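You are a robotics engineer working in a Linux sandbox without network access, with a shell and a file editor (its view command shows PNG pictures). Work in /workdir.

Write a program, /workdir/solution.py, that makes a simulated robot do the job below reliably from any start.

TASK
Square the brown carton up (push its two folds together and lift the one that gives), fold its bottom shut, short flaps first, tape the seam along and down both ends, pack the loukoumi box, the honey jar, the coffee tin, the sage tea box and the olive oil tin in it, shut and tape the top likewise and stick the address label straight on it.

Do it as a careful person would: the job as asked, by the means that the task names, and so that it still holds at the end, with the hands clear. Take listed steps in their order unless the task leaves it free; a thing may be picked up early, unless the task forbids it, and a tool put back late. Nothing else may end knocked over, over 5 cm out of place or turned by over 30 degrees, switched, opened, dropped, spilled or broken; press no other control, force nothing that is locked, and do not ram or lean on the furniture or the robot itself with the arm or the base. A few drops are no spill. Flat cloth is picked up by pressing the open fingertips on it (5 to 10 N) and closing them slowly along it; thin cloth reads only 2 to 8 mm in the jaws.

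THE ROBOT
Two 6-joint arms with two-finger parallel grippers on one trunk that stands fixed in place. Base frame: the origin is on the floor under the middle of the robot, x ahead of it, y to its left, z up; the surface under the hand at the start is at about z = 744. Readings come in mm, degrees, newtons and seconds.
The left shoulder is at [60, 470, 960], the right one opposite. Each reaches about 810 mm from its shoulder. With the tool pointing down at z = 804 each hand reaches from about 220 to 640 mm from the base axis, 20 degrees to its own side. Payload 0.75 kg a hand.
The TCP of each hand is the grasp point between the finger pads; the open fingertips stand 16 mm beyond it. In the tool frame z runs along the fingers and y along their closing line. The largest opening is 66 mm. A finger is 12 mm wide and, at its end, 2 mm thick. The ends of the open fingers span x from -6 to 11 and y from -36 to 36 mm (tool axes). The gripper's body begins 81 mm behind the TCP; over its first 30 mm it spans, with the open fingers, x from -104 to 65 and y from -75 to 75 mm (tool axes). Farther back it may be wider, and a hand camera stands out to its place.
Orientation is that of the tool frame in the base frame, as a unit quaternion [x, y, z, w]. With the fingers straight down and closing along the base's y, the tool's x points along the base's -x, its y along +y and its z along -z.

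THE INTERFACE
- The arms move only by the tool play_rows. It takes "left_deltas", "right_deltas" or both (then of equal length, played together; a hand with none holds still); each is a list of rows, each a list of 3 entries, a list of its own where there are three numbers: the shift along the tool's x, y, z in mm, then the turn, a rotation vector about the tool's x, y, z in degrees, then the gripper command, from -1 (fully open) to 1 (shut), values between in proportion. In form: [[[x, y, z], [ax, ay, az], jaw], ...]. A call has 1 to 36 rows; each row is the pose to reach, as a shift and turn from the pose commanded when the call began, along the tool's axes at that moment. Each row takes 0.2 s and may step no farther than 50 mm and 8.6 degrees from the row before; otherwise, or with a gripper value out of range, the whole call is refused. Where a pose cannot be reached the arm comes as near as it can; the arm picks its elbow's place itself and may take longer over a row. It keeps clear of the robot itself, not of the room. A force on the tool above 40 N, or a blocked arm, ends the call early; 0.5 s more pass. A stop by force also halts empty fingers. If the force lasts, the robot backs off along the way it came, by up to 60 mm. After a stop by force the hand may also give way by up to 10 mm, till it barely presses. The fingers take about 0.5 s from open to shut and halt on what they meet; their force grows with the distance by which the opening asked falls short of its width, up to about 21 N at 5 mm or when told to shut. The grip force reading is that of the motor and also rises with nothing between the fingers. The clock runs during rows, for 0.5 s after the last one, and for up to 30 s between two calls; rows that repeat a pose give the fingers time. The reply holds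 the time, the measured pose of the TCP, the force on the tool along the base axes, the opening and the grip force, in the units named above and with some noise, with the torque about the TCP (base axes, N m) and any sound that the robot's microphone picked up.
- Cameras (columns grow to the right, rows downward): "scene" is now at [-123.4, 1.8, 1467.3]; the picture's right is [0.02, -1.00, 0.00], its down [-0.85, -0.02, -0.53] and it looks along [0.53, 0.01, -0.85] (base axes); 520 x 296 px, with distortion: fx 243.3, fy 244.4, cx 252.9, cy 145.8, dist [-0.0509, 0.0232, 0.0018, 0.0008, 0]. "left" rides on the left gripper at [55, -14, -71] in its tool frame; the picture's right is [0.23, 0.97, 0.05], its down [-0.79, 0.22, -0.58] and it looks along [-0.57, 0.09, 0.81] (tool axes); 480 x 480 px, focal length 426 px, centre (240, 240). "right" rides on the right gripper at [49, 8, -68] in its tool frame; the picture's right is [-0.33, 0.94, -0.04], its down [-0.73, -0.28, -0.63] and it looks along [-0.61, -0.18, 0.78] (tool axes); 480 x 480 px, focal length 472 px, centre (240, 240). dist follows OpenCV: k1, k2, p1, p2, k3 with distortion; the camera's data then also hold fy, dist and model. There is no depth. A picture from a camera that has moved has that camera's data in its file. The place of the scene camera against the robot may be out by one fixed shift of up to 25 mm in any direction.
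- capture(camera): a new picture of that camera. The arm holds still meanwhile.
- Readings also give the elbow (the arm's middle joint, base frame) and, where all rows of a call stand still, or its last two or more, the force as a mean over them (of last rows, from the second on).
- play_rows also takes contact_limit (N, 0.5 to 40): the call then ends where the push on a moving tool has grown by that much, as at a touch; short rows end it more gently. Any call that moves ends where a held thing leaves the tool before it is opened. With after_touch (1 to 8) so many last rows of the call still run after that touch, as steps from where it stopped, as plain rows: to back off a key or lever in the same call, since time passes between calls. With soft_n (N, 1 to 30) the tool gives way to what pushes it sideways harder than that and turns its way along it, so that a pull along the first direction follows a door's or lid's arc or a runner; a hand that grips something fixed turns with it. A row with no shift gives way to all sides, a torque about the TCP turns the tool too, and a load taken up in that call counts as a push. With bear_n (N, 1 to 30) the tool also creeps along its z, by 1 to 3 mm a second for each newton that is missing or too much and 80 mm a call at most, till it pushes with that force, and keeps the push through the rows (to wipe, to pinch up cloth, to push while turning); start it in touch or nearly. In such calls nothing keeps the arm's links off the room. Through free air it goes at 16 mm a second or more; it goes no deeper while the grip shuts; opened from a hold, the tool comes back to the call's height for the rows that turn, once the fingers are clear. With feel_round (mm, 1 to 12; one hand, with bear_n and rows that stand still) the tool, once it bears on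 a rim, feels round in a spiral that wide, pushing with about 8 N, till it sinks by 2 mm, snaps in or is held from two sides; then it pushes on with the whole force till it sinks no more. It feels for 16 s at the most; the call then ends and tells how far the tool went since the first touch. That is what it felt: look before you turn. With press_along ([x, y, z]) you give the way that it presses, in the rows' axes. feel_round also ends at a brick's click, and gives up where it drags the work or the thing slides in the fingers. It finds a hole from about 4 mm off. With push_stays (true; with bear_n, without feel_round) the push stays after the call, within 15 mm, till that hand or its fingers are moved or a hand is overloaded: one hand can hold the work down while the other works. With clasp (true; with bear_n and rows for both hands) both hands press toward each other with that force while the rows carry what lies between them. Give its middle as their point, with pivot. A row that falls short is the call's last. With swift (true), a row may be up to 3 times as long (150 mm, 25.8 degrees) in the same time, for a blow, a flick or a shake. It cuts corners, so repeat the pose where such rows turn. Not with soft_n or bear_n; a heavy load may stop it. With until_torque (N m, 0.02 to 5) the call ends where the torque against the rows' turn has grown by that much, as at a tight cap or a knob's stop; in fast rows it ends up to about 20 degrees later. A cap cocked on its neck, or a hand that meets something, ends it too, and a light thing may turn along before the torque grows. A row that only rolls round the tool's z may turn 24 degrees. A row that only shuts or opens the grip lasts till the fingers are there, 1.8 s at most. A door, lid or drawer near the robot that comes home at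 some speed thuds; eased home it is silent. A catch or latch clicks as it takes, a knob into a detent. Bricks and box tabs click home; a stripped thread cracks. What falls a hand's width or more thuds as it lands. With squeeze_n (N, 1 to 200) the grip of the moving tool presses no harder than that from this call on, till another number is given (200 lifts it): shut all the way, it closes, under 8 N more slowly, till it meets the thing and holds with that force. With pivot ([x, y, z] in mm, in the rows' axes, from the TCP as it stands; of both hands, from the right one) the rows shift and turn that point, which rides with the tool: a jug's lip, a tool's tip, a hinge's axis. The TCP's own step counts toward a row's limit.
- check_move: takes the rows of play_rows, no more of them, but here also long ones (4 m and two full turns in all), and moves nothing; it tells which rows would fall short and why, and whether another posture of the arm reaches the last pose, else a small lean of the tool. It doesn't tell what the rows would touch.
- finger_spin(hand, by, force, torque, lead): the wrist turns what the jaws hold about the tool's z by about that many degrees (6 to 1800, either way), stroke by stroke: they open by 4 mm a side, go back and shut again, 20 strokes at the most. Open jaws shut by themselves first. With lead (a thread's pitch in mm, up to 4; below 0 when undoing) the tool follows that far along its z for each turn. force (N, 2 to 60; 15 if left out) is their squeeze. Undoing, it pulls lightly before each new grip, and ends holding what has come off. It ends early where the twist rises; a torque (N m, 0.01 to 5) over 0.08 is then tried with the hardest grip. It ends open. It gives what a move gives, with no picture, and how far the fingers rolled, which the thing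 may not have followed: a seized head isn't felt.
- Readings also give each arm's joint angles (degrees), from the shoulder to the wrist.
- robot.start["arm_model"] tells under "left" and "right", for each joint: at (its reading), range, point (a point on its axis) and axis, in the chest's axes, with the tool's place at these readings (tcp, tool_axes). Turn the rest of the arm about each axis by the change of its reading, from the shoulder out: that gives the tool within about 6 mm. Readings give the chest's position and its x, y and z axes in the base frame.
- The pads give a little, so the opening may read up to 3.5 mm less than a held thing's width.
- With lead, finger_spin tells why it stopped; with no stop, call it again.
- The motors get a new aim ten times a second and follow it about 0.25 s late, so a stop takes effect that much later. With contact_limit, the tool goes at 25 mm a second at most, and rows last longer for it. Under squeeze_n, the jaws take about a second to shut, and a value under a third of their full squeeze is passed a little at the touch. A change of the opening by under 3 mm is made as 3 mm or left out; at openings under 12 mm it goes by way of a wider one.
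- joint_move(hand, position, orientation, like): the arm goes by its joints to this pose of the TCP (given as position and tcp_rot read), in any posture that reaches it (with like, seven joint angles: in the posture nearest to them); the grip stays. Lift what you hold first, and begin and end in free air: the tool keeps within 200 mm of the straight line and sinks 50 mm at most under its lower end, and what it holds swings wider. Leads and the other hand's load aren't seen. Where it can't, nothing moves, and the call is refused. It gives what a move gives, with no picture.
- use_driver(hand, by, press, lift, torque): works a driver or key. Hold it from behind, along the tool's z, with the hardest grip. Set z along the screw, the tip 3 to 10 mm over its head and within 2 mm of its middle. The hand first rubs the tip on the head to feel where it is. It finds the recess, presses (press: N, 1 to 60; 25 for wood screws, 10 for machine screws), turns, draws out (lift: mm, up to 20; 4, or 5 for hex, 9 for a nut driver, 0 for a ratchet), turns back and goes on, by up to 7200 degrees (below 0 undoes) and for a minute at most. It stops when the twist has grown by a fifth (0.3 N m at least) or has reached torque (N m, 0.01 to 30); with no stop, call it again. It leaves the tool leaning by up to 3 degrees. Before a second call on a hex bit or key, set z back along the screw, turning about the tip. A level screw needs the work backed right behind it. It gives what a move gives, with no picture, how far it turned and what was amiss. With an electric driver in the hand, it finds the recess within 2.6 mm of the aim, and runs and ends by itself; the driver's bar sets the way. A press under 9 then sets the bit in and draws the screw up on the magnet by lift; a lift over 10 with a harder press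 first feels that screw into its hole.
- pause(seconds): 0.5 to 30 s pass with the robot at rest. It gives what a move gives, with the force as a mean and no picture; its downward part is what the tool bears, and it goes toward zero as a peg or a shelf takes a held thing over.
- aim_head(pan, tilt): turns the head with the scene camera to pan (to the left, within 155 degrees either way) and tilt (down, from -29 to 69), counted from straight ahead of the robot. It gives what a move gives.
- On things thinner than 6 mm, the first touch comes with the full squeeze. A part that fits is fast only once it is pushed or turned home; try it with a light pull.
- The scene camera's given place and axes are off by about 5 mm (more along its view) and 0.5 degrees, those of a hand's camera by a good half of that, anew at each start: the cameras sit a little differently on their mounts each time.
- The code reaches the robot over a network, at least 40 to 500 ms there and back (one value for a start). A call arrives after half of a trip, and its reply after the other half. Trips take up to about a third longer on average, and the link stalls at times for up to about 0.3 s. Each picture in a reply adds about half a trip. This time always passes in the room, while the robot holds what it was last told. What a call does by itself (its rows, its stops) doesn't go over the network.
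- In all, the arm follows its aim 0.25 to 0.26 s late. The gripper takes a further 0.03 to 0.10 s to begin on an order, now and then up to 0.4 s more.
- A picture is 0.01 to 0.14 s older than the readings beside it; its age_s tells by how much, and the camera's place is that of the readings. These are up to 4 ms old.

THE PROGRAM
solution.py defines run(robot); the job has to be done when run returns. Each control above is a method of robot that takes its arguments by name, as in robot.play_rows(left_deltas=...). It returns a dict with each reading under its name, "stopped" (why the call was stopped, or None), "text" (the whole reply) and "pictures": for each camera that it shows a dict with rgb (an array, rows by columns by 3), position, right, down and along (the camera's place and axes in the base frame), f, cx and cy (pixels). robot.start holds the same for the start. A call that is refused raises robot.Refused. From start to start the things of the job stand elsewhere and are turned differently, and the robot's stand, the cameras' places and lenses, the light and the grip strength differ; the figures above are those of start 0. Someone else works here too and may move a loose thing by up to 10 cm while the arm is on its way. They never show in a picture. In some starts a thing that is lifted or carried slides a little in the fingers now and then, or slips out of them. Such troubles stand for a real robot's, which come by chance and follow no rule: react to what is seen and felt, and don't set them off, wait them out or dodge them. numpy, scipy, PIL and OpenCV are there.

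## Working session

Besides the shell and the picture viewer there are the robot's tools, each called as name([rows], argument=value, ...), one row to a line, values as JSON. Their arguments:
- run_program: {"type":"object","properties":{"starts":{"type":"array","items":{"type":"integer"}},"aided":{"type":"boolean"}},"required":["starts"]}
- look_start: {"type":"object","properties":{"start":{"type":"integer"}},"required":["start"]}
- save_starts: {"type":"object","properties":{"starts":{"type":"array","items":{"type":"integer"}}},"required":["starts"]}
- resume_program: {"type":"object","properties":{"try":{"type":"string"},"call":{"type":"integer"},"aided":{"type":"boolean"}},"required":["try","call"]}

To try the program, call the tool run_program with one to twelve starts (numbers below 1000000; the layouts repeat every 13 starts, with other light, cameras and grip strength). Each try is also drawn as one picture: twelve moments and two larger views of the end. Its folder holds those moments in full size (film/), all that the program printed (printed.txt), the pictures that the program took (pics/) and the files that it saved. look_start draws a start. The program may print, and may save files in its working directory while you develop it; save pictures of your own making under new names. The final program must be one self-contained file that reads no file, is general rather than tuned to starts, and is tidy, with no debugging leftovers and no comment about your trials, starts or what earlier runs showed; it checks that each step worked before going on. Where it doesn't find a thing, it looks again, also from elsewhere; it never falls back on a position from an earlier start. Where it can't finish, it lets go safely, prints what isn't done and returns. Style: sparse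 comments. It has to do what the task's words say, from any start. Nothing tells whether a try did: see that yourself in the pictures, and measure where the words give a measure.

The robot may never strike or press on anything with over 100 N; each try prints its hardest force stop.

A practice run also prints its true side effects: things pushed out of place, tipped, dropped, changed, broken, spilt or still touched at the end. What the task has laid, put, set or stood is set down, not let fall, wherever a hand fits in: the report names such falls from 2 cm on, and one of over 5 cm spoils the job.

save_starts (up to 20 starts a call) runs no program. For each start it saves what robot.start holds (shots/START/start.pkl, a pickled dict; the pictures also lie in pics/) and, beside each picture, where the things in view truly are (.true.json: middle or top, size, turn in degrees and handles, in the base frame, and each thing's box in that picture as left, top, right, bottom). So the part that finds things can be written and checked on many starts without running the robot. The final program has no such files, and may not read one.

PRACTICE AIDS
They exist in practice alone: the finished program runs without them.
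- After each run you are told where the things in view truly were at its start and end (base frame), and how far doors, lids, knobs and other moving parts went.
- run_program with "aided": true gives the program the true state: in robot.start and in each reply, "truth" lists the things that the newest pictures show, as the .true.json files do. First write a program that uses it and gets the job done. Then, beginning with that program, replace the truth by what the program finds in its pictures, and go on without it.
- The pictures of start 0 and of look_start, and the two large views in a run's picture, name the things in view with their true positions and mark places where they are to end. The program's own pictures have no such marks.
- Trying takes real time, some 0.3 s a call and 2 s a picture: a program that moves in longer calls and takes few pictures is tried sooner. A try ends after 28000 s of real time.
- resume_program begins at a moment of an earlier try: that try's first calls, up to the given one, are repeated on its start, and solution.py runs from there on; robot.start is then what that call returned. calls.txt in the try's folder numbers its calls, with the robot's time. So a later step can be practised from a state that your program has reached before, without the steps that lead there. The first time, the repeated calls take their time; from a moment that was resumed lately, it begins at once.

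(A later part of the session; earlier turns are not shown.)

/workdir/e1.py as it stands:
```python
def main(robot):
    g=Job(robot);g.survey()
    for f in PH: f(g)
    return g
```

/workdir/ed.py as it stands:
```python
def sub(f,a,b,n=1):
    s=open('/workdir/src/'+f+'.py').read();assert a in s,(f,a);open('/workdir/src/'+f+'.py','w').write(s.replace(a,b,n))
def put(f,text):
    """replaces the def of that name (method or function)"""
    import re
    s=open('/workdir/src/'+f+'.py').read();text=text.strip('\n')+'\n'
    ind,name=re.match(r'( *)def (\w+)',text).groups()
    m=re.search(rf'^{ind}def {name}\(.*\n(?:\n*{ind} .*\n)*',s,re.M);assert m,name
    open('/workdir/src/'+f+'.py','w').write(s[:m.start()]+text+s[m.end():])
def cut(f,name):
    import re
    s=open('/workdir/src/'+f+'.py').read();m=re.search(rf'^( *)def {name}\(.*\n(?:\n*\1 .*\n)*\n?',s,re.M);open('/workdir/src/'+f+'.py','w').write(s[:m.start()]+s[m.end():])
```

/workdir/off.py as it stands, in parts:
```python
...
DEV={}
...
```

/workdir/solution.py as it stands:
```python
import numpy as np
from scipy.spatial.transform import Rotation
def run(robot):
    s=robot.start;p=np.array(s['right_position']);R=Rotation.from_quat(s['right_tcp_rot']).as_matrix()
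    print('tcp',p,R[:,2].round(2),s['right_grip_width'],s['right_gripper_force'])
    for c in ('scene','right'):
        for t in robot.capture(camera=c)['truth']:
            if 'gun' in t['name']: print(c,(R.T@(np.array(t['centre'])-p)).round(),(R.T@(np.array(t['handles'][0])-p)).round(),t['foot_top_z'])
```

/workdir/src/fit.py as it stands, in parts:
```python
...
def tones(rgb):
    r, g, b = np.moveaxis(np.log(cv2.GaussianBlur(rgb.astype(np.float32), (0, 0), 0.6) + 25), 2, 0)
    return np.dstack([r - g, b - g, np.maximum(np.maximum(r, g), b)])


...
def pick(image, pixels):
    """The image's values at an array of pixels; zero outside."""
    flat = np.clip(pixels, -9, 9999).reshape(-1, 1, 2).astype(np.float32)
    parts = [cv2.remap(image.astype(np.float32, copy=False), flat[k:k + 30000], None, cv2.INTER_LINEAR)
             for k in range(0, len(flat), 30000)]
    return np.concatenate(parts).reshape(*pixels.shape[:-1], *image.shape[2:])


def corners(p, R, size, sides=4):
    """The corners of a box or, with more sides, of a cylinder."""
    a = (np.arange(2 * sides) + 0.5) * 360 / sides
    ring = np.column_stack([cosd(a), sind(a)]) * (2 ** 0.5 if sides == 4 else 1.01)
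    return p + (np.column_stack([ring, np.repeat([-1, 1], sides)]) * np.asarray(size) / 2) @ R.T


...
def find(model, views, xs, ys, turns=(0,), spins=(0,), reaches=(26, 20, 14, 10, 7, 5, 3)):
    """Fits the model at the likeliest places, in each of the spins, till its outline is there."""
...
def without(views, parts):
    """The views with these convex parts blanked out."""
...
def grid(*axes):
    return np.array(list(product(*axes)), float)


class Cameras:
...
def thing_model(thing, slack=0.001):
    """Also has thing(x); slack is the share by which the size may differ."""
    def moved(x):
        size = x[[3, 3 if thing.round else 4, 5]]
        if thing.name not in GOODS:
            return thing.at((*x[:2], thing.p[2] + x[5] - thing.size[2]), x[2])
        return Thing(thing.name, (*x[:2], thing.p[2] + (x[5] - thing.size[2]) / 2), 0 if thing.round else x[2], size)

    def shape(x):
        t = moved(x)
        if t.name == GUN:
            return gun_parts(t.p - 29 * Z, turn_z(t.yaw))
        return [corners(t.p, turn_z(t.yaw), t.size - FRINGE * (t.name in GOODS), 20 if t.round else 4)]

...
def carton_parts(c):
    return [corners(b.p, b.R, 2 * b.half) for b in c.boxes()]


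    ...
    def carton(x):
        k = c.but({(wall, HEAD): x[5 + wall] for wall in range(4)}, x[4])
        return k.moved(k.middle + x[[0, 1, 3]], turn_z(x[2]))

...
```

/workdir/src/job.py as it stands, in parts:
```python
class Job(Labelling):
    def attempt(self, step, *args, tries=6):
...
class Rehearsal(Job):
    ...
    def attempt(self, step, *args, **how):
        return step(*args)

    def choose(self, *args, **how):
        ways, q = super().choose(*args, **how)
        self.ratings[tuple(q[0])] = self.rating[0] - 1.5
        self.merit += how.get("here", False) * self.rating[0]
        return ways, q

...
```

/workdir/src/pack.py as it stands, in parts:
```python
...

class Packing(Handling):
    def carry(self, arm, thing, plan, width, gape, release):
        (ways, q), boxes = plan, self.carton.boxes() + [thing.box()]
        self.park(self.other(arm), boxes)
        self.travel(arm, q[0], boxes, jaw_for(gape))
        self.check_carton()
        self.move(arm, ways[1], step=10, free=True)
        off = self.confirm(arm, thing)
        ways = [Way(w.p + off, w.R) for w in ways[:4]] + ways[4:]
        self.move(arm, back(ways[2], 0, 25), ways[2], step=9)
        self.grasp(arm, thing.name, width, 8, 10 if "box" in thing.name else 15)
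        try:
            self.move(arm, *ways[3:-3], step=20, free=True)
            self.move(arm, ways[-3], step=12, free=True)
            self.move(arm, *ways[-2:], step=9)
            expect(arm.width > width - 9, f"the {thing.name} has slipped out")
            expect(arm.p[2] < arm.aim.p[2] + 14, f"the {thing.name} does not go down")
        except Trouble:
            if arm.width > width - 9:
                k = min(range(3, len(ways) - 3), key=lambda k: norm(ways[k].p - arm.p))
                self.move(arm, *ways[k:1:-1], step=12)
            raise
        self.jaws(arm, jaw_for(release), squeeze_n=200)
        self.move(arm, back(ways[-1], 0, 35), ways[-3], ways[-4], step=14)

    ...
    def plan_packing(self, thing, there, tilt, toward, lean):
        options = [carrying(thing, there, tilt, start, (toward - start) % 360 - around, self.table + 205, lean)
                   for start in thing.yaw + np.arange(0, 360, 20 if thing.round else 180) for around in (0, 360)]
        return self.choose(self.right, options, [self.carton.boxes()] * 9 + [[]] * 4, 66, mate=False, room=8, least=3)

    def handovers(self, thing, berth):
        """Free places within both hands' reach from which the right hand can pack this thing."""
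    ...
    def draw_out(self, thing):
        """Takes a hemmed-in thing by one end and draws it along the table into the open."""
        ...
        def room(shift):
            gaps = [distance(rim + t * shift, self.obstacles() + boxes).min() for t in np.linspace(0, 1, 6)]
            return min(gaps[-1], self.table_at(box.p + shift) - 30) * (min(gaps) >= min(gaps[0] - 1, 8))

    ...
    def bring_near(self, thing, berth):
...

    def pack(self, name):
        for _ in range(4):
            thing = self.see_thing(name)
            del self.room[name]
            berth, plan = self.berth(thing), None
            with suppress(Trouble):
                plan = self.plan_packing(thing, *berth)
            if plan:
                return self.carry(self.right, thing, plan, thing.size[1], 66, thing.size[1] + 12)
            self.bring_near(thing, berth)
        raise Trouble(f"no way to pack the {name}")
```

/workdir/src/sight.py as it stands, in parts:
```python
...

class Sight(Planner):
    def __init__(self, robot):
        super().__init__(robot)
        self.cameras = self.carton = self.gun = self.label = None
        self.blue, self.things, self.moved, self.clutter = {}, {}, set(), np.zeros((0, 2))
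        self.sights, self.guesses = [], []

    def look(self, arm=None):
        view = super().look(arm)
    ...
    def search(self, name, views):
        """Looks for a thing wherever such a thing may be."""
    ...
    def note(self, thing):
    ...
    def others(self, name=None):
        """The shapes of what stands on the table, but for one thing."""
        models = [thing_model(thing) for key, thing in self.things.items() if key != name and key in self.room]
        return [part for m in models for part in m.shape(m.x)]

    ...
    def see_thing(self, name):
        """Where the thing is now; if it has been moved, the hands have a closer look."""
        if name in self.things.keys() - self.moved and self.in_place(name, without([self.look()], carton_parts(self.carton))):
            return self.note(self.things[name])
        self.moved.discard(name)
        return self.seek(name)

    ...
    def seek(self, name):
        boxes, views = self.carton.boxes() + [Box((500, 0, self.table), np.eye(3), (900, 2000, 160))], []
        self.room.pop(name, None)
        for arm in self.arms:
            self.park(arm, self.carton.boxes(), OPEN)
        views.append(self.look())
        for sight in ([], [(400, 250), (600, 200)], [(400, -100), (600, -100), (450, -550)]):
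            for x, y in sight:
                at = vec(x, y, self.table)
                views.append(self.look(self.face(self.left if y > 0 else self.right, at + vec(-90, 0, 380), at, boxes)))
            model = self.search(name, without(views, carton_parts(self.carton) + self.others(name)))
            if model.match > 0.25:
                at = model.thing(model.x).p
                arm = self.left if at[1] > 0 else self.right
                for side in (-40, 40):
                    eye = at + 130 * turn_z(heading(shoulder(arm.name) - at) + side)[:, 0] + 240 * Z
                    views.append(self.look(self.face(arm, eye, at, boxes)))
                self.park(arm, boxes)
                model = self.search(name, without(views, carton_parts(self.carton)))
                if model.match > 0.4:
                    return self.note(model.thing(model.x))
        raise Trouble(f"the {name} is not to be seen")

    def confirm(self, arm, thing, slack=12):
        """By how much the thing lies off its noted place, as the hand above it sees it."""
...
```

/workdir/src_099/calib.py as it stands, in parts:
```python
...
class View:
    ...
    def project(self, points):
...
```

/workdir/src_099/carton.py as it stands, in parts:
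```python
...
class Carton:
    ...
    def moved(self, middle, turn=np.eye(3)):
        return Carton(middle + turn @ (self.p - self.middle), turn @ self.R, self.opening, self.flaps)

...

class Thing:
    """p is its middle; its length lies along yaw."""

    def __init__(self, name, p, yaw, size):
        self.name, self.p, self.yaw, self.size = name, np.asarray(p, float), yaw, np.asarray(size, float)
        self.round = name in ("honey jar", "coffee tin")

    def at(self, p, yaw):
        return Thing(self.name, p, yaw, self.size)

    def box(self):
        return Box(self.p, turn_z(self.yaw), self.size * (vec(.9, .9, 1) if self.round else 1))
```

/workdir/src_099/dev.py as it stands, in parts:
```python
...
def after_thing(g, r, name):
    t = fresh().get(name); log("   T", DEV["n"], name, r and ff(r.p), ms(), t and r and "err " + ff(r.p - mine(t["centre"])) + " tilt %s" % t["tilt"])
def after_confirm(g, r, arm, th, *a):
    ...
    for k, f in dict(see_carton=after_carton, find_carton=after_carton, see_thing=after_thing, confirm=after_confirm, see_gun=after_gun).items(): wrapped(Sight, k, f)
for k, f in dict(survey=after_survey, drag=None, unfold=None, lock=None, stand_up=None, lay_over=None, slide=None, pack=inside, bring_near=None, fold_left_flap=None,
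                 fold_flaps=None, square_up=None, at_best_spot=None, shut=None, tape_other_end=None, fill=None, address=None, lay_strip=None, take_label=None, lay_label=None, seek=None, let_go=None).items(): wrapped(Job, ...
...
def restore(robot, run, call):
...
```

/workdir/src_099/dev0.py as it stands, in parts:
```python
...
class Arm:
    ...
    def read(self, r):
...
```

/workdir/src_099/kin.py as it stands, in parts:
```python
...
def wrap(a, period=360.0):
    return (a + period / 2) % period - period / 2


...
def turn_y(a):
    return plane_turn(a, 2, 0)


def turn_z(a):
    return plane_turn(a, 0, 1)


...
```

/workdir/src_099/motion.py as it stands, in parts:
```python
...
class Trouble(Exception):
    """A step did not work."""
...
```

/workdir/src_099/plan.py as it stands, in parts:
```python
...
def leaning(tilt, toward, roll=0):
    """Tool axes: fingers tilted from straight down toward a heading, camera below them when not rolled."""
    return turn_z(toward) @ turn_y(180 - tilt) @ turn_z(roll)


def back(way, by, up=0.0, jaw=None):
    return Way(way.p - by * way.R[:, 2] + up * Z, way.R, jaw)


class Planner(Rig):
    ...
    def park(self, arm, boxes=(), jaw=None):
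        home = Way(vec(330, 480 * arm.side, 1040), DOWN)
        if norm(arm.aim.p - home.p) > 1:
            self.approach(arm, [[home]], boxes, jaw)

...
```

```bash
cd /workdir && cp -r src src_105 && python3 - <<'E'
from ed import *
s=open('src/carton.py').read()
s=s[:s.index('class Thing:')]+'''class Thing:
    """p is its middle; its length lies along yaw, and so does its top if it has toppled."""

    toppled = False  # DEV

    def __init__(self, name, p, yaw, size, toppled=False):
        self.name, self.p, self.yaw, self.size = name, np.asarray(p, float), yaw, np.asarray(size, float)
        self.toppled, self.round = toppled, name in CYLINDERS and not toppled

    def at(self, p, yaw):
        return Thing(self.name, p, yaw, self.size, self.toppled)

    def upright(self):
        h, *base = self.size
        standing = Thing(self.name, self.p + (h - base[1]) / 2 * Z, self.yaw, (max(base), min(base), h))
        return standing if self.toppled else self

    def box(self):
        return Box(self.p, turn_z(self.yaw), self.size * (vec(.9, .9, 1) if self.round else 1))
'''
s=s.replace('class Thing:','CYLINDERS = ("honey jar", "coffee tin")\n\n\nclass Thing:')
open('src/carton.py','w').write(s)
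sub('fit','0 if thing.round else x[2], size)','0 if thing.round else x[2], size,\n                     thing.toppled)')
sub('fit','''        return [corners(t.p, turn_z(t.yaw), t.size - FRINGE''','''        if t.toppled and t.name in CYLINDERS:
            return [corners(t.p, turn_z(t.yaw) @ turn_y(90), t.size[::-1] - FRINGE, 20)]
        return [corners(t.p, turn_z(t.yaw), t.size - FRINGE''')
put('sight','''    def search(self, name, views, fallen=False):
        """Looks for a thing wherever such a thing may be; with fallen, also for it lying on its side."""
        def model(size, toppled=False):
            thing = Thing(name, (0, 0, self.table + (75.5 if name == LABEL else size[2] / 2)), 0, size, toppled)
            return thing_model(thing, 0.001 if name in self.things else 0.06)

        size = {GUN: (307, 125, 58), LABEL: (76, 114, 0.2)}.get(name) or GOODS[name][0]
        a, b, h = size = self.things[name].upright().size if name in self.things else size
        if name == GUN:
            return find(model(size), views, range(230, 780, 16), range(-780, -330, 16), range(-84, 109, 12), range(-60, 61, 20))
        if name == LABEL:
            return find(model(size), views, range(350, 800, 10), range(-120, 400, 10), range(-135, -44, 15))
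        area = views, range(200, 800, 8), range(-260, 520, 8)
        found = [find(model(size), *area, spins=range(0, 180, 180 if a == b else 30))]
        if fallen and found[0].match < 0.75:
            found += [find(model(side, h > a), *area, spins=range(0, 180, 30))
                      for side in ({(h, a, b), (h, b, a)} if h > a else [(a, h, b)])]
        return max(found, key=lambda m: m.match + 0.08 * (m is found[0]))
''')
sub('sight','carton_parts(self.carton) + self.others(name)))\n            if model.match > 0.25','carton_parts(self.carton) + self.others(name)), True)\n            if model.match > 0.25')
sub('sight','''                model = self.search(name, without(views, carton_parts(self.carton)))
                if model.match > 0.4:
                    return self.note(model.thing(model.x))''','''                model = self.search(name, without(views, carton_parts(self.carton)), True)
                if model.match > 0.4:
                    return self.note(lid_ahead(model.thing(model.x), views))''')
sub('sight','class Sight(Planner):','''def lid_ahead(thing, views):
    """Of a toppled jar or tin, the lid is the less red end."""
    if not thing.toppled:
        return thing
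    ends = thing.p + (grid((0.43, -0.35), (-0.15, 0, 0.15), [0.48]) * thing.size) @ turn_z(thing.yaw).T
    redder = sum(pick(v.free, v.project(ends)).min() * pick(v.tones[..., 0], v.project(ends)) @ np.repeat([1, -1], 3) for v in views)
    return thing.at(thing.p, thing.yaw + 180 * (redder > 0))


class Sight(Planner):''')
sub('pack','class Packing(Handling):','''def righting(thing, there, start, turn, tilt, roll):
    """The path that takes a toppled thing whose top is toward the heading start, and stands it there."""
    def way(t, up):
        M = turn_z(start + t * turn) @ turn_y(-90 * t)
        return Way(thing.p + t * (there.p - thing.p) + up * Z + M @ vec(12, 0, max(0, 25 - thing.size[2] / 2)),
                   M @ leaning(tilt, 180, roll))

    return [way(*step) for step in ((0, 90), (0, 58), (0, 0), *product(np.linspace(0, 1, 7), [105]), (1, 75), (1, 35), (1, 1))]


class Packing(Handling):''')
sub('pack','    def pack(self, name):','''    def stand_again(self, thing, berth):
        boxes, side, plans = self.carton.boxes(), 90 * (thing.size[1] > thing.size[2]), []
        ends = [(there, there.yaw + side + k, cost) for there, cost in self.handovers(thing.upright(), berth)
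                for k in range(0, 360, 30 if there.round else 180)]
        for arm, flip, tilt, roll in product(self.arms, (0, 180), (24, 34, 44, 54), (0, 180)):
            start = thing.yaw + flip
            paths = [righting(thing, there, start, wrap(end - start), tilt, roll) for there, end, _ in ends]
            with suppress(Trouble):
                plan = self.choose(arm, paths, boxes, 66, np.array([e[2] for e in ends]), 10, -3, False)
                plans.append((self.rating[0] - flip * (thing.name in CYLINDERS), arm, plan, ends[paths.index(plan[0])][0]))
        if not plans:
            return self.draw_out(thing)
        _, arm, plan, there = max(plans, key=lambda p: p[0])
        self.carry(arm, thing, plan, thing.size[1], 66, 66)
        self.moved.add(self.note(there.at(there.p + Z, there.yaw)).name)

    def pack(self, name):''')
put('pack','''    def pack(self, name):
        for _ in range(5):
            thing = self.see_thing(name)
            del self.room[name]
            berth, plan = self.berth(thing.upright()), None
            if thing.toppled:
                self.stand_again(thing, berth)
                continue
            with suppress(Trouble):
                plan = self.plan_packing(thing, *berth)
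            if plan:
                return self.carry(self.right, thing, plan, thing.size[1], 66, thing.size[1] + 12)
            self.bring_near(thing, berth)
        raise Trouble(f"no way to pack the {name}")
''')
sub('dev','bring_near=None,','bring_near=None, stand_again=None, draw_out=None,')
sub('dev','r and ff(r.p), ms()','r and ff(r.p), r and r.toppled and "toppled %s y%.0f" % (ff(r.size), r.yaw) or "", ms()')
E
grep "^== .* pack \|^== .* fill" runs/101_start50/log.txt runs/101_start43/log.txt; cat e2.py; cat dry.py | tail -20
```

```text
runs/101_start50/log.txt:== 290 fill 490 -225 772 807s
runs/101_start50/log.txt:== 303 pack loukoumi box 848s
runs/101_start50/log.txt:== 325 pack loukoumi box 887s
runs/101_start50/log.txt:== 358 pack honey jar 955s
runs/101_start50/log.txt:== 387 pack coffee tin 1013s
runs/101_start50/log.txt:== 415 pack sage tea box 1068s
runs/101_start50/log.txt:== 443 pack olive oil tin 1129s
runs/101_start43/log.txt:== 266 fill 415 -225 764 736s
runs/101_start43/log.txt:== 283 pack loukoumi box 779s
runs/101_start43/log.txt:== 313 pack honey jar 840s
runs/101_start43/log.txt:== 341 pack coffee tin 896s
runs/101_start43/log.txt:== 369 pack sage tea box 957s
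runs/101_start43/log.txt:== 397 pack olive oil tin 1019s
def main(robot):
    g=restore(robot,'099_start29',61)
    DEV['slow']=6
    for k in range(3):
        goal=g.place_for_squaring()
        if np.allclose(goal.p, g.carton.p): break
        g.drag(goal); DEV['slow']=0
    return g
        near=np.delete(near or s.s[h+'_joint angles'],2)
        q=sorted(postures(h,p,R),key=lambda q:np.abs(wrap(q-near)).sum())[0]
        s.s[h+'_joint angles']=np.insert(q,2,0).tolist();s.s[h+'_position']=p.tolist();s.s[h+'_tcp_rot']=Rotation.from_matrix(R).as_quat().tolist()
    def joint_move(s,hand,position,orientation,like):
        s.put(hand,vec(*position),Rotation.from_quat(orientation).as_matrix(),like);return dict(s.s)
    def play_rows(s,**k):
        for h in SIDE:
            p,R=vec(*s.s[h+'_position']),Rotation.from_quat(s.s[h+'_tcp_rot']).as_matrix();pd,pr=np.zeros(3),np.eye(3)
            for d,r,j in k.get(h+'_deltas',[]):
                if norm(d-pd)>50 or norm(logm(pr.T@expm(r)))>8.6: raise s.Refused(f'row too long {h} {norm(d-pd):.0f} {norm(logm(pr.T@expm(r))):.1f} row {k[h+"_deltas"].index([d,r,j])}')
                pd,pr=vec(*d),expm(r);s.put(h,p+R@pd,R@pr);s.s[h+'_grip_width']=33*(1-j)
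        return dict(s.s)
    def capture(s,camera): return dict(pictures=S['pictures'],truth=S['truth'])
    def aim_head(s,**k): return dict(s.s)
    pause=aim_head
for st in sys.argv[1:]:
    S=shot(int(st))[0];S['truth']=[];os.environ['ST']=st
    os.makedirs('/tmp/dry'+st,exist_ok=True);os.chdir('/tmp/dry'+st)
    G={'__name__':'sol'};exec(compile(open('/workdir/solution.py').read(),'/workdir/solution.py','exec'),G);G['run'](Fake())
    print(st,open('log.txt').read().strip().split(chr(10))[-1],flush=True)
```

```bash
cd /workdir && cat > e5.py <<'E'
def lay(g, name, wide, want):
    t = g.see_thing(name); a, b, h = t.size; del g.room[name]; plans = []
    size = (h, a, b) if wide else (h, b, a)
    for arm, tilt, roll in product(g.arms, (30, 45), (0, 180)):
        kinds = [(y, e) for y in range(0, 360, 30) for e in t.yaw + 90 * wide + np.arange(0, 360, 30 if t.round else 180)]
        paths = [righting(Thing(name, (*t.p[:2], g.table + size[2] / 2 + 1), y, size, True), t, y, wrap(e - y), tilt, roll)[::-1] for y, e in kinds]
        for p in paths: p[0], p[1] = back(p[2], 0, 95), back(p[2], 0, 62)
        with suppress(Trouble):
            plan = g.choose(arm, paths, g.carton.boxes(), 66, np.array([0.1 * abs(wrap(y - want)) for y, e in kinds]), 10, 0, False)
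            plans.append((g.rating[0], arm, plan, kinds[paths.index(plan[0])][0]))
    if not plans: g.note(t); return log("   dbg cannot lay", name)
    _, arm, plan, y = max(plans, key=lambda p: p[0]); log("   dbg lay", name, size, y)
    g.carry(arm, t, plan, size[1], 66, 66); g.note(t)
    g.park(arm, g.carton.boxes())
def main(robot):
    g=restore(robot,'101_start50',358); spot=g.carton.middle
    for name, wide, want in (("honey jar",0,0),("coffee tin",0,120),("sage tea box",1,200),("olive oil tin",1,-60)):
        with suppress(Trouble): g.attempt(lay, g, name, wide, want, tries=2)
        g.attempt(g.pack_at, spot, name, tries=3)
    return g
E
./mk e5.py
```

```text
(no output)
```

resume_program(try="runs/101_start50", call=358, aided=true)

```text
start 50: the program ran to its end; ended at 1266 s after 197 calls; force stops 0; side effects: none; picture: runs/106_start50/film.png
truly, at the start (base frame, mm): loukoumi box middle [436.0, 376.0, 756.0], turned 146.0 degrees; brown carton inside top [451.0, -60.0, 823.0], turned -96.0 degrees; honey jar middle [338.0, 278.0, 772.0], turned 80.0 degrees; coffee tin middle [572.0, 84.0, 777.0], turned -65.0 degrees; sage tea box middle [361.0, 137.0, 774.0], turned -27.0 degrees; olive oil tin middle [457.0, 148.0, 777.0], turned -100.0 degrees; address label middle [563.0, 202.0, 815.0], turned -79.0 degrees; brown carton front bottom flap middle [404.0, -55.0, 741.0], turned to 0.0 degrees (shut 90.0, open 0.0); brown carton left bottom flap middle [412.0, -15.0, 748.0], turned to 0.0 degrees (shut 90.0, open 0.0); brown carton back bottom flap middle [387.0, -214.0, 751.0], turned to 0.0 degrees (shut 90.0, open 0.0); label feeder middle [589.0, 207.0, 777.0], turned -79.0 degrees; brown carton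 left wall middle [499.0, -25.0, 748.0], turned to 2.0 degrees (shut 90.0, open 0.0); brown carton back wall middle [478.0, -223.0, 751.0], turned to 178.0 degrees (shut 90.0, open 0.0); brown carton left top flap middle [586.0, -34.0, 748.0], turned to 0.0 degrees (shut 90.0, open 0.0); brown carton front top flap middle [586.0, -74.0, 741.0], turned to 0.0 degrees (shut 90.0, open 0.0); brown carton back top flap middle [569.0, -233.0, 751.0], turned to 0.0 degrees (shut 90.0, open 0.0)
truly, at the end (base frame, mm): brown carton middle [409.0, -226.0, 792.0], turned 91.0 degrees; loukoumi box middle [507.0, -293.0, 763.0], turned 165.0 degrees; sage tea box middle [529.0, -236.0, 778.0], turned 0.0 degrees; olive oil tin middle [527.0, -166.0, 784.0], turned -147.0 degrees; address label middle [563.0, 202.0, 815.0], turned -79.0 degrees; brown carton back top flap middle [572.0, -217.0, 883.0], turned to 0.7 degrees (shut 90.0, open 0.0); brown carton right top flap middle [488.0, -100.0, 879.0], turned to -0.1 degrees (shut 90.0, open 0.0); brown carton front top flap middle [408.0, -226.0, 883.0], turned to -1.4 degrees (shut 90.0, open 0.0); brown carton left top flap middle [493.0, -344.0, 879.0], turned to -1.2 degrees (shut 90.0, open 0.0); brown carton back wall middle [572.0, -217.0, 792.0], turned to 92.4 degrees (shut 90.0, open 0.0); brown carton right wall middle [489.0, -100.0, 792.0], turned to 87.6 degrees (shut 90.0, open 0.0); brown carton left wall middle [493.0, -343.0, 792.0], turned to 87.6 degrees (shut 90.0, open 0.0); notched rail middle [308.0, 753.0, 775.0], turned 64.0 degrees; leaflet middle [880.0, -113.0, 872.0], turned -79.0 degrees; notched rail middle [273.0, 770.0, 775.0], turned 64.0 degrees; red tape gun middle [623.0, -471.0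, 768.0], turned -8.0 degrees
truly, parts that move: brown carton front bottom flap turns from 90 (shut) to 0 (open) degrees: 0 at the start, -3.6 to 90.3 on the way, 90.2 at the end; brown carton left bottom flap turns from 90 (shut) to 0 (open) degrees: 0 at the start, 0 to 117.4 on the way, 89.9 at the end; brown carton back bottom flap turns from 90 (shut) to 0 (open) degrees: 0 at the start, -1.9 to 90.3 on the way, 90.2 at the end; brown carton left wall turns from 90 (shut) to 0 (open) degrees: 2 at the start, 2 to 98.5 on the way, 87.6 at the end; brown carton back wall turns from 90 (shut) to 0 (open) degrees: 178 at the start, 81.5 to 178 on the way, 92.4 at the end; brown carton left top flap turns from 90 (shut) to 0 (open) degrees: 0 at the start, -1.2 to 0.9 on the way, -1.2 at the end; brown carton front top flap turns from 90 (shut) to 0 (open) degrees: 0 at the start, -3.1 to 5.4 on the way, -1.4 at the end; brown carton back top flap turns from 90 (shut) to 0 (open) degrees: 0 at the start, -1.9 to 5.5 on the way, 0.7 at the end
```

```bash
cd /workdir && grep -E "^==|dbg (lay|cann)|TROUBLE|FAIL|   T |conf|  in |!!" runs/106_start50/log.txt | cut -c1-130 | sed 's/np.float64//g'
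```

```text
   T 359 honey jar 334 278 773  0.64/44 err 0 0 0 tilt 0
   dbg lay honey jar ((66.03438493439438), (49.8084663091627), (49.8084663091627)) 0
   conf 364 0 0 0 0.95/58 true 0 0 0
== 366 let_go  738s
   T 379 honey jar 334 279 773  0.64/44 err 0 1 0 tilt 0
   dbg lay honey jar ((66.03732126761496), (49.815436219023056), (49.815436219023056)) 0
   conf 383 0 0 0 0.95/57 true 0 -1 0
== 386 pack honey jar 771s
   T 387 honey jar 334 278 773  0.63/24 err 0 0 0 tilt 0
== 387 bring_near  772s
   conf 391 0 1 0 0.92/81 true 0 0 0
   T 400 honey jar 365 25 773  0.67/40 err -1 1 0 tilt 0
   conf 404 0 1 0 0.79/65 true 1 -1 0
   in lou(72 15) y74 t0 z5 hon(-67 -38) y9 t0 z5
   T 413 coffee tin 567 84 778  0.82/42 err 0 0 0 tilt 0
   dbg cannot lay coffee tin
== 414 pack coffee tin 820s
   T 415 coffee tin 567 84 778  0.84/42 err 0 0 0 tilt 0
== 415 bring_near  821s
   conf 420 -1 1 0 0.92/76 true 0 0 0
   T 429 coffee tin 365 0 778  0.86/46 err -2 3 0 tilt 0
   conf 433 2 -2 0 0.95/73 true 2 -3 0
   in lou(72 15) y74 t0 z5 cof(9 -41) y87 t0 z1
   T 442 sage tea box 357 137 775  0.81/51 err 0 0 0 tilt 0
   dbg lay sage tea box ((69.89041896799354), (61.82547575427084), (41.655049900955404)) 210
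   conf 447 0 0 0 0.96/76 true 0 0 0
== 449 let_go  883s
   T 462 sage tea box 357 137 775  0.81/51 err 0 0 0 tilt 0
   dbg lay sage tea box ((69.89409501693352), (61.8294237117037), (41.658879211952495)) 210
   conf 466 0 0 0 0.96/76 true 0 0 0
== 469 pack sage tea box 919s
   T 470 sage tea box 357 137 775  0.79/40 err 0 0 0 tilt 0
== 470 bring_near  920s
   conf 474 -1 0 0 0.97/90 true 0 0 0
   T 483 sage tea box 365 0 775  0.94/49 err -1 1 0 tilt 0
   conf 487 0 0 0 0.96/76 true 1 -1 0
   in lou(72 15) y74 t0 z5 sag(15 38) y89 t0 z1
   T 496 olive oil tin 452 148 777  0.90/45 err 0 0 -1 tilt 0
   dbg lay olive oil tin ((73.95923632532302), (53.80857859531373), (35.443230420496896)) 240
   conf 501 0 0 0 0.00/0 true 0 0 1
== 503 let_go  981s
   T 516 olive oil tin 452 148 777  0.90/45 err 0 0 -1 tilt 0
   dbg lay olive oil tin ((73.95923632532302), (53.80857859531373), (35.443230420496896)) 240
   conf 520 0 0 0 0.00/0 true 0 0 1
== 523 pack olive oil tin 1016s
   T 524 olive oil tin 452 148 777  0.77/10 err 0 0 -1 tilt 0
== 524 bring_near  1017s
   conf 528 0 0 0 0.97/84 true 0 0 1
== 537 seek olive oil tin 1040s
   T 543 olive oil tin 360 21 779  0.76/46 0.78/46 None
   conf 547 1 0 0 0.96/76 true 2 0 -1
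   in lou(72 15) y74 t0 z5 sag(15 38) y89 t0 z1 oli(-55 37) y-58 t0 z5
== 555 end 1075s
```

```bash
cd /workdir && python3 - <<'E'
s=open('e5.py').read()
s=s.replace("for p in paths: p[0], p[1] = back(p[2], 0, 95), back(p[2], 0, 62)","paths = [[back(p[0], 0, 95), back(p[0], 0, 62), p[0]] + p[3:10] + p[:9:-1] for p in paths]")
s=s.replace("    if not plans: g.note(t); return log(\"   dbg cannot lay\", name)","    if not plans: g.bring_near(t, g.berth(t)); return lay(g, name, wide, want)")
open('e5.py','w').write(s)
E
./mk e5.py
```

```text
(no output)
```

resume_program(try="runs/101_start50", call=358, aided=true)

```text
start 50: the program ran to its end; ended at 1349 s after 227 calls; force stops 0; side effects: none; picture: runs/107_start50/film.png
truly, at the start (base frame, mm): loukoumi box middle [436.0, 376.0, 756.0], turned 146.0 degrees; brown carton inside top [451.0, -60.0, 823.0], turned -96.0 degrees; honey jar middle [338.0, 278.0, 772.0], turned 80.0 degrees; coffee tin middle [572.0, 84.0, 777.0], turned -65.0 degrees; sage tea box middle [361.0, 137.0, 774.0], turned -27.0 degrees; olive oil tin middle [457.0, 148.0, 777.0], turned -100.0 degrees; address label middle [563.0, 202.0, 815.0], turned -79.0 degrees; brown carton front bottom flap middle [404.0, -55.0, 741.0], turned to 0.0 degrees (shut 90.0, open 0.0); brown carton left bottom flap middle [412.0, -15.0, 748.0], turned to 0.0 degrees (shut 90.0, open 0.0); brown carton back bottom flap middle [387.0, -214.0, 751.0], turned to 0.0 degrees (shut 90.0, open 0.0); label feeder middle [589.0, 207.0, 777.0], turned -79.0 degrees; brown carton left wall middle [499.0, -25.0, 748.0], turned to 2.0 degrees (shut 90.0, open 0.0); brown carton back wall middle [478.0, -223.0, 751.0],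 turned to 178.0 degrees (shut 90.0, open 0.0); brown carton left top flap middle [586.0, -34.0, 748.0], turned to 0.0 degrees (shut 90.0, open 0.0); brown carton front top flap middle [586.0, -74.0, 741.0], turned to 0.0 degrees (shut 90.0, open 0.0); brown carton back top flap middle [569.0, -233.0, 751.0], turned to 0.0 degrees (shut 90.0, open 0.0)
truly, at the end (base frame, mm): brown carton middle [409.0, -226.0, 792.0], turned 91.0 degrees; loukoumi box middle [507.0, -293.0, 763.0], turned 165.0 degrees; sage tea box middle [529.0, -233.0, 778.0], turned -179.0 degrees; olive oil tin middle [530.0, -165.0, 784.0], turned -143.0 degrees; address label middle [563.0, 202.0, 815.0], turned -79.0 degrees; brown carton back top flap middle [572.0, -217.0, 883.0], turned to 0.7 degrees (shut 90.0, open 0.0); brown carton right top flap middle [488.0, -100.0, 879.0], turned to -0.1 degrees (shut 90.0, open 0.0); brown carton front top flap middle [408.0, -226.0, 883.0], turned to -1.4 degrees (shut 90.0, open 0.0); brown carton left top flap middle [493.0, -344.0, 879.0], turned to -1.2 degrees (shut 90.0, open 0.0); brown carton back wall middle [572.0, -217.0, 792.0], turned to 92.4 degrees (shut 90.0, open 0.0); brown carton right wall middle [489.0, -100.0, 792.0], turned to 87.6 degrees (shut 90.0, open 0.0); brown carton left wall middle [493.0, -343.0, 792.0], turned to 87.6 degrees (shut 90.0, open 0.0); notched rail middle [308.0, 753.0, 775.0], turned 64.0 degrees; leaflet middle [880.0, -113.0, 872.0], turned -79.0 degrees; notched rail middle [273.0, 770.0, 775.0], turned 64.0 degrees; red tape gun middle [623.0, -471.0, 768.0], turned -8.0 degrees
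truly, parts that move: brown carton front bottom flap turns from 90 (shut) to 0 (open) degrees: 0 at the start, 0 to 90.2 on the way, 90.2 at the end; brown carton left bottom flap turns from 90 (shut) to 0 (open) degrees: 0 at the start, 0 to 0 on the way, 0 at the end; brown carton back bottom flap turns from 90 (shut) to 0 (open) degrees: 0 at the start, 0 to 90.2 on the way, 90.2 at the end; brown carton left wall turns from 90 (shut) to 0 (open) degrees: 2 at the start, 2 to 87.6 on the way, 87.6 at the end; brown carton back wall turns from 90 (shut) to 0 (open) degrees: 178 at the start, 92.4 to 178 on the way, 92.4 at the end; brown carton left top flap turns from 90 (shut) to 0 (open) degrees: 0 at the start, -1.2 to 0 on the way, -1.2 at the end; brown carton front top flap turns from 90 (shut) to 0 (open) degrees: 0 at the start, -1.4 to 0 on the way, -1.4 at the end; brown carton back top flap turns from 90 (shut) to 0 (open) degrees: 0 at the start, 0 to 0.7 on the way, 0.7 at the end
```

```bash
cd /workdir && grep -E "^==|dbg (lay|cann)|TROUBLE|FAIL|   T |conf|  in |!!|PRINT" runs/107_start50/log.txt | cut -c1-130 | sed 's/np.float64//g;s/\.[0-9]\{5,\}//g'
```

```text
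   T 359 honey jar 334 278 773  0.64/44 err 0 0 0 tilt 0
   dbg lay honey jar ((66), (49), (49)) 0
   conf 364 0 0 0 0.97/89 true 0 0 0
== 374 pack honey jar 30s
== 375 seek honey jar 31s
   T 381 honey jar 330 282 766 toppled 66 50 50 y359 0.34/44 0.94/175 None
== 381 stand_again  38s
   conf 385 1 0 0 0.95/124 true 1 0 -1
== 392 seek honey jar 59s
   T 399 honey jar 367 26 775  0.74/40 0.75/154 None
   conf 403 1 0 0 0.80/66 true 1 0 -2
   in lou(72 15) y74 t0 z5 hon(-71 -43) y-33 t0 z5
   T 412 coffee tin 567 84 778  0.80/42 err 0 0 0 tilt 0
== 412 bring_near  96s
   conf 417 -1 1 0 0.90/80 true 0 0 0
   T 426 coffee tin 365 0 778  0.86/46 err -2 4 0 tilt 0
   dbg lay coffee tin ((76), (56), (56)) 150
   conf 430 2 -2 0 0.40/62 true 2 -4 0
== 440 pack coffee tin 150s
== 441 seek coffee tin 151s
   T 447 coffee tin 368 -1 770 toppled 76 56 56 y151 0.33/46 0.72/188 None
== 447 stand_again  160s
   conf 452 1 0 0 0.91/144 true 1 0 -1
== 459 seek coffee tin 186s
   T 466 coffee tin 362 24 780  0.86/46 0.86/46 None
   conf 470 1 -1 0 0.91/79 true 1 1 -2
   in lou(72 15) y74 t0 z5 cof(8 -39) y69 t0 z1
   T 479 sage tea box 357 137 775  0.83/51 err 0 0 0 tilt 0
   dbg lay sage tea box ((69), (61), (41)) 210
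   conf 484 0 0 0 0.98/120 true 0 0 0
== 494 pack sage tea box 253s
== 495 seek sage tea box 254s
   T 501 sage tea box 357 136 762 toppled 70 62 42 y29 0.31/52 0.85/49 None
== 501 stand_again  263s
   conf 506 0 0 0 0.97/151 true 1 -1 -1
== 513 seek sage tea box 293s
   T 520 sage tea box 367 -4 777  0.92/49 0.97/182 None
   conf 524 -2 1 0 0.96/75 true 1 0 -1
   in lou(72 15) y74 t0 z5 sag(12 38) y-90 t0 z1
   T 533 olive oil tin 452 148 777  0.90/45 err 0 0 -1 tilt 0
   dbg lay olive oil tin ((73), (53), (35)) 240
   conf 538 1 0 0 0.88/62 true 0 0 1
== 547 pack olive oil tin 369s
== 548 seek olive oil tin 370s
   T 554 olive oil tin 449 147 759 toppled 74 54 35 y241 0.62/45 0.90/48 None
== 554 stand_again  379s
   conf 558 1 0 0 0.96/138 true 2 -1 -1
== 565 seek olive oil tin 405s
   T 573 olive oil tin 364 -2 779  0.46/45 0.76/46 None
   conf 577 0 1 0 0.95/77 true 0 1 -1
   in lou(72 15) y74 t0 z5 sag(12 38) y-90 t0 z1 oli(-56 40) y-54 t0 z5
== 585 end 445s
```

```bash
cd /workdir && python3 - <<'E'
from ed import *
sub('pack','''        off = self.confirm(arm, thing)
''','''        off = self.confirm(arm, thing)
        self.moved.add(thing.name)
''')
sub('pack','''        self.moved.add(self.note(there.at(there.p + Z, there.yaw)).name)
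''','''        self.note(there.at(there.p + Z, there.yaw))
''')
sub('pack','''        self.note(there.at(there.p + Z, there.yaw))
        self.park(self.left, boxes)''','''        self.moved.discard(self.note(there.at(there.p + Z, there.yaw)).name)
        self.park(self.left, boxes)''')
E
./mk e1.py && (python3 dry.py 6 | tail -1 & python3 dry.py 10 | tail -1; wait)
```

```text
6 == 351 end 94s
10 == 358 end 132s
```

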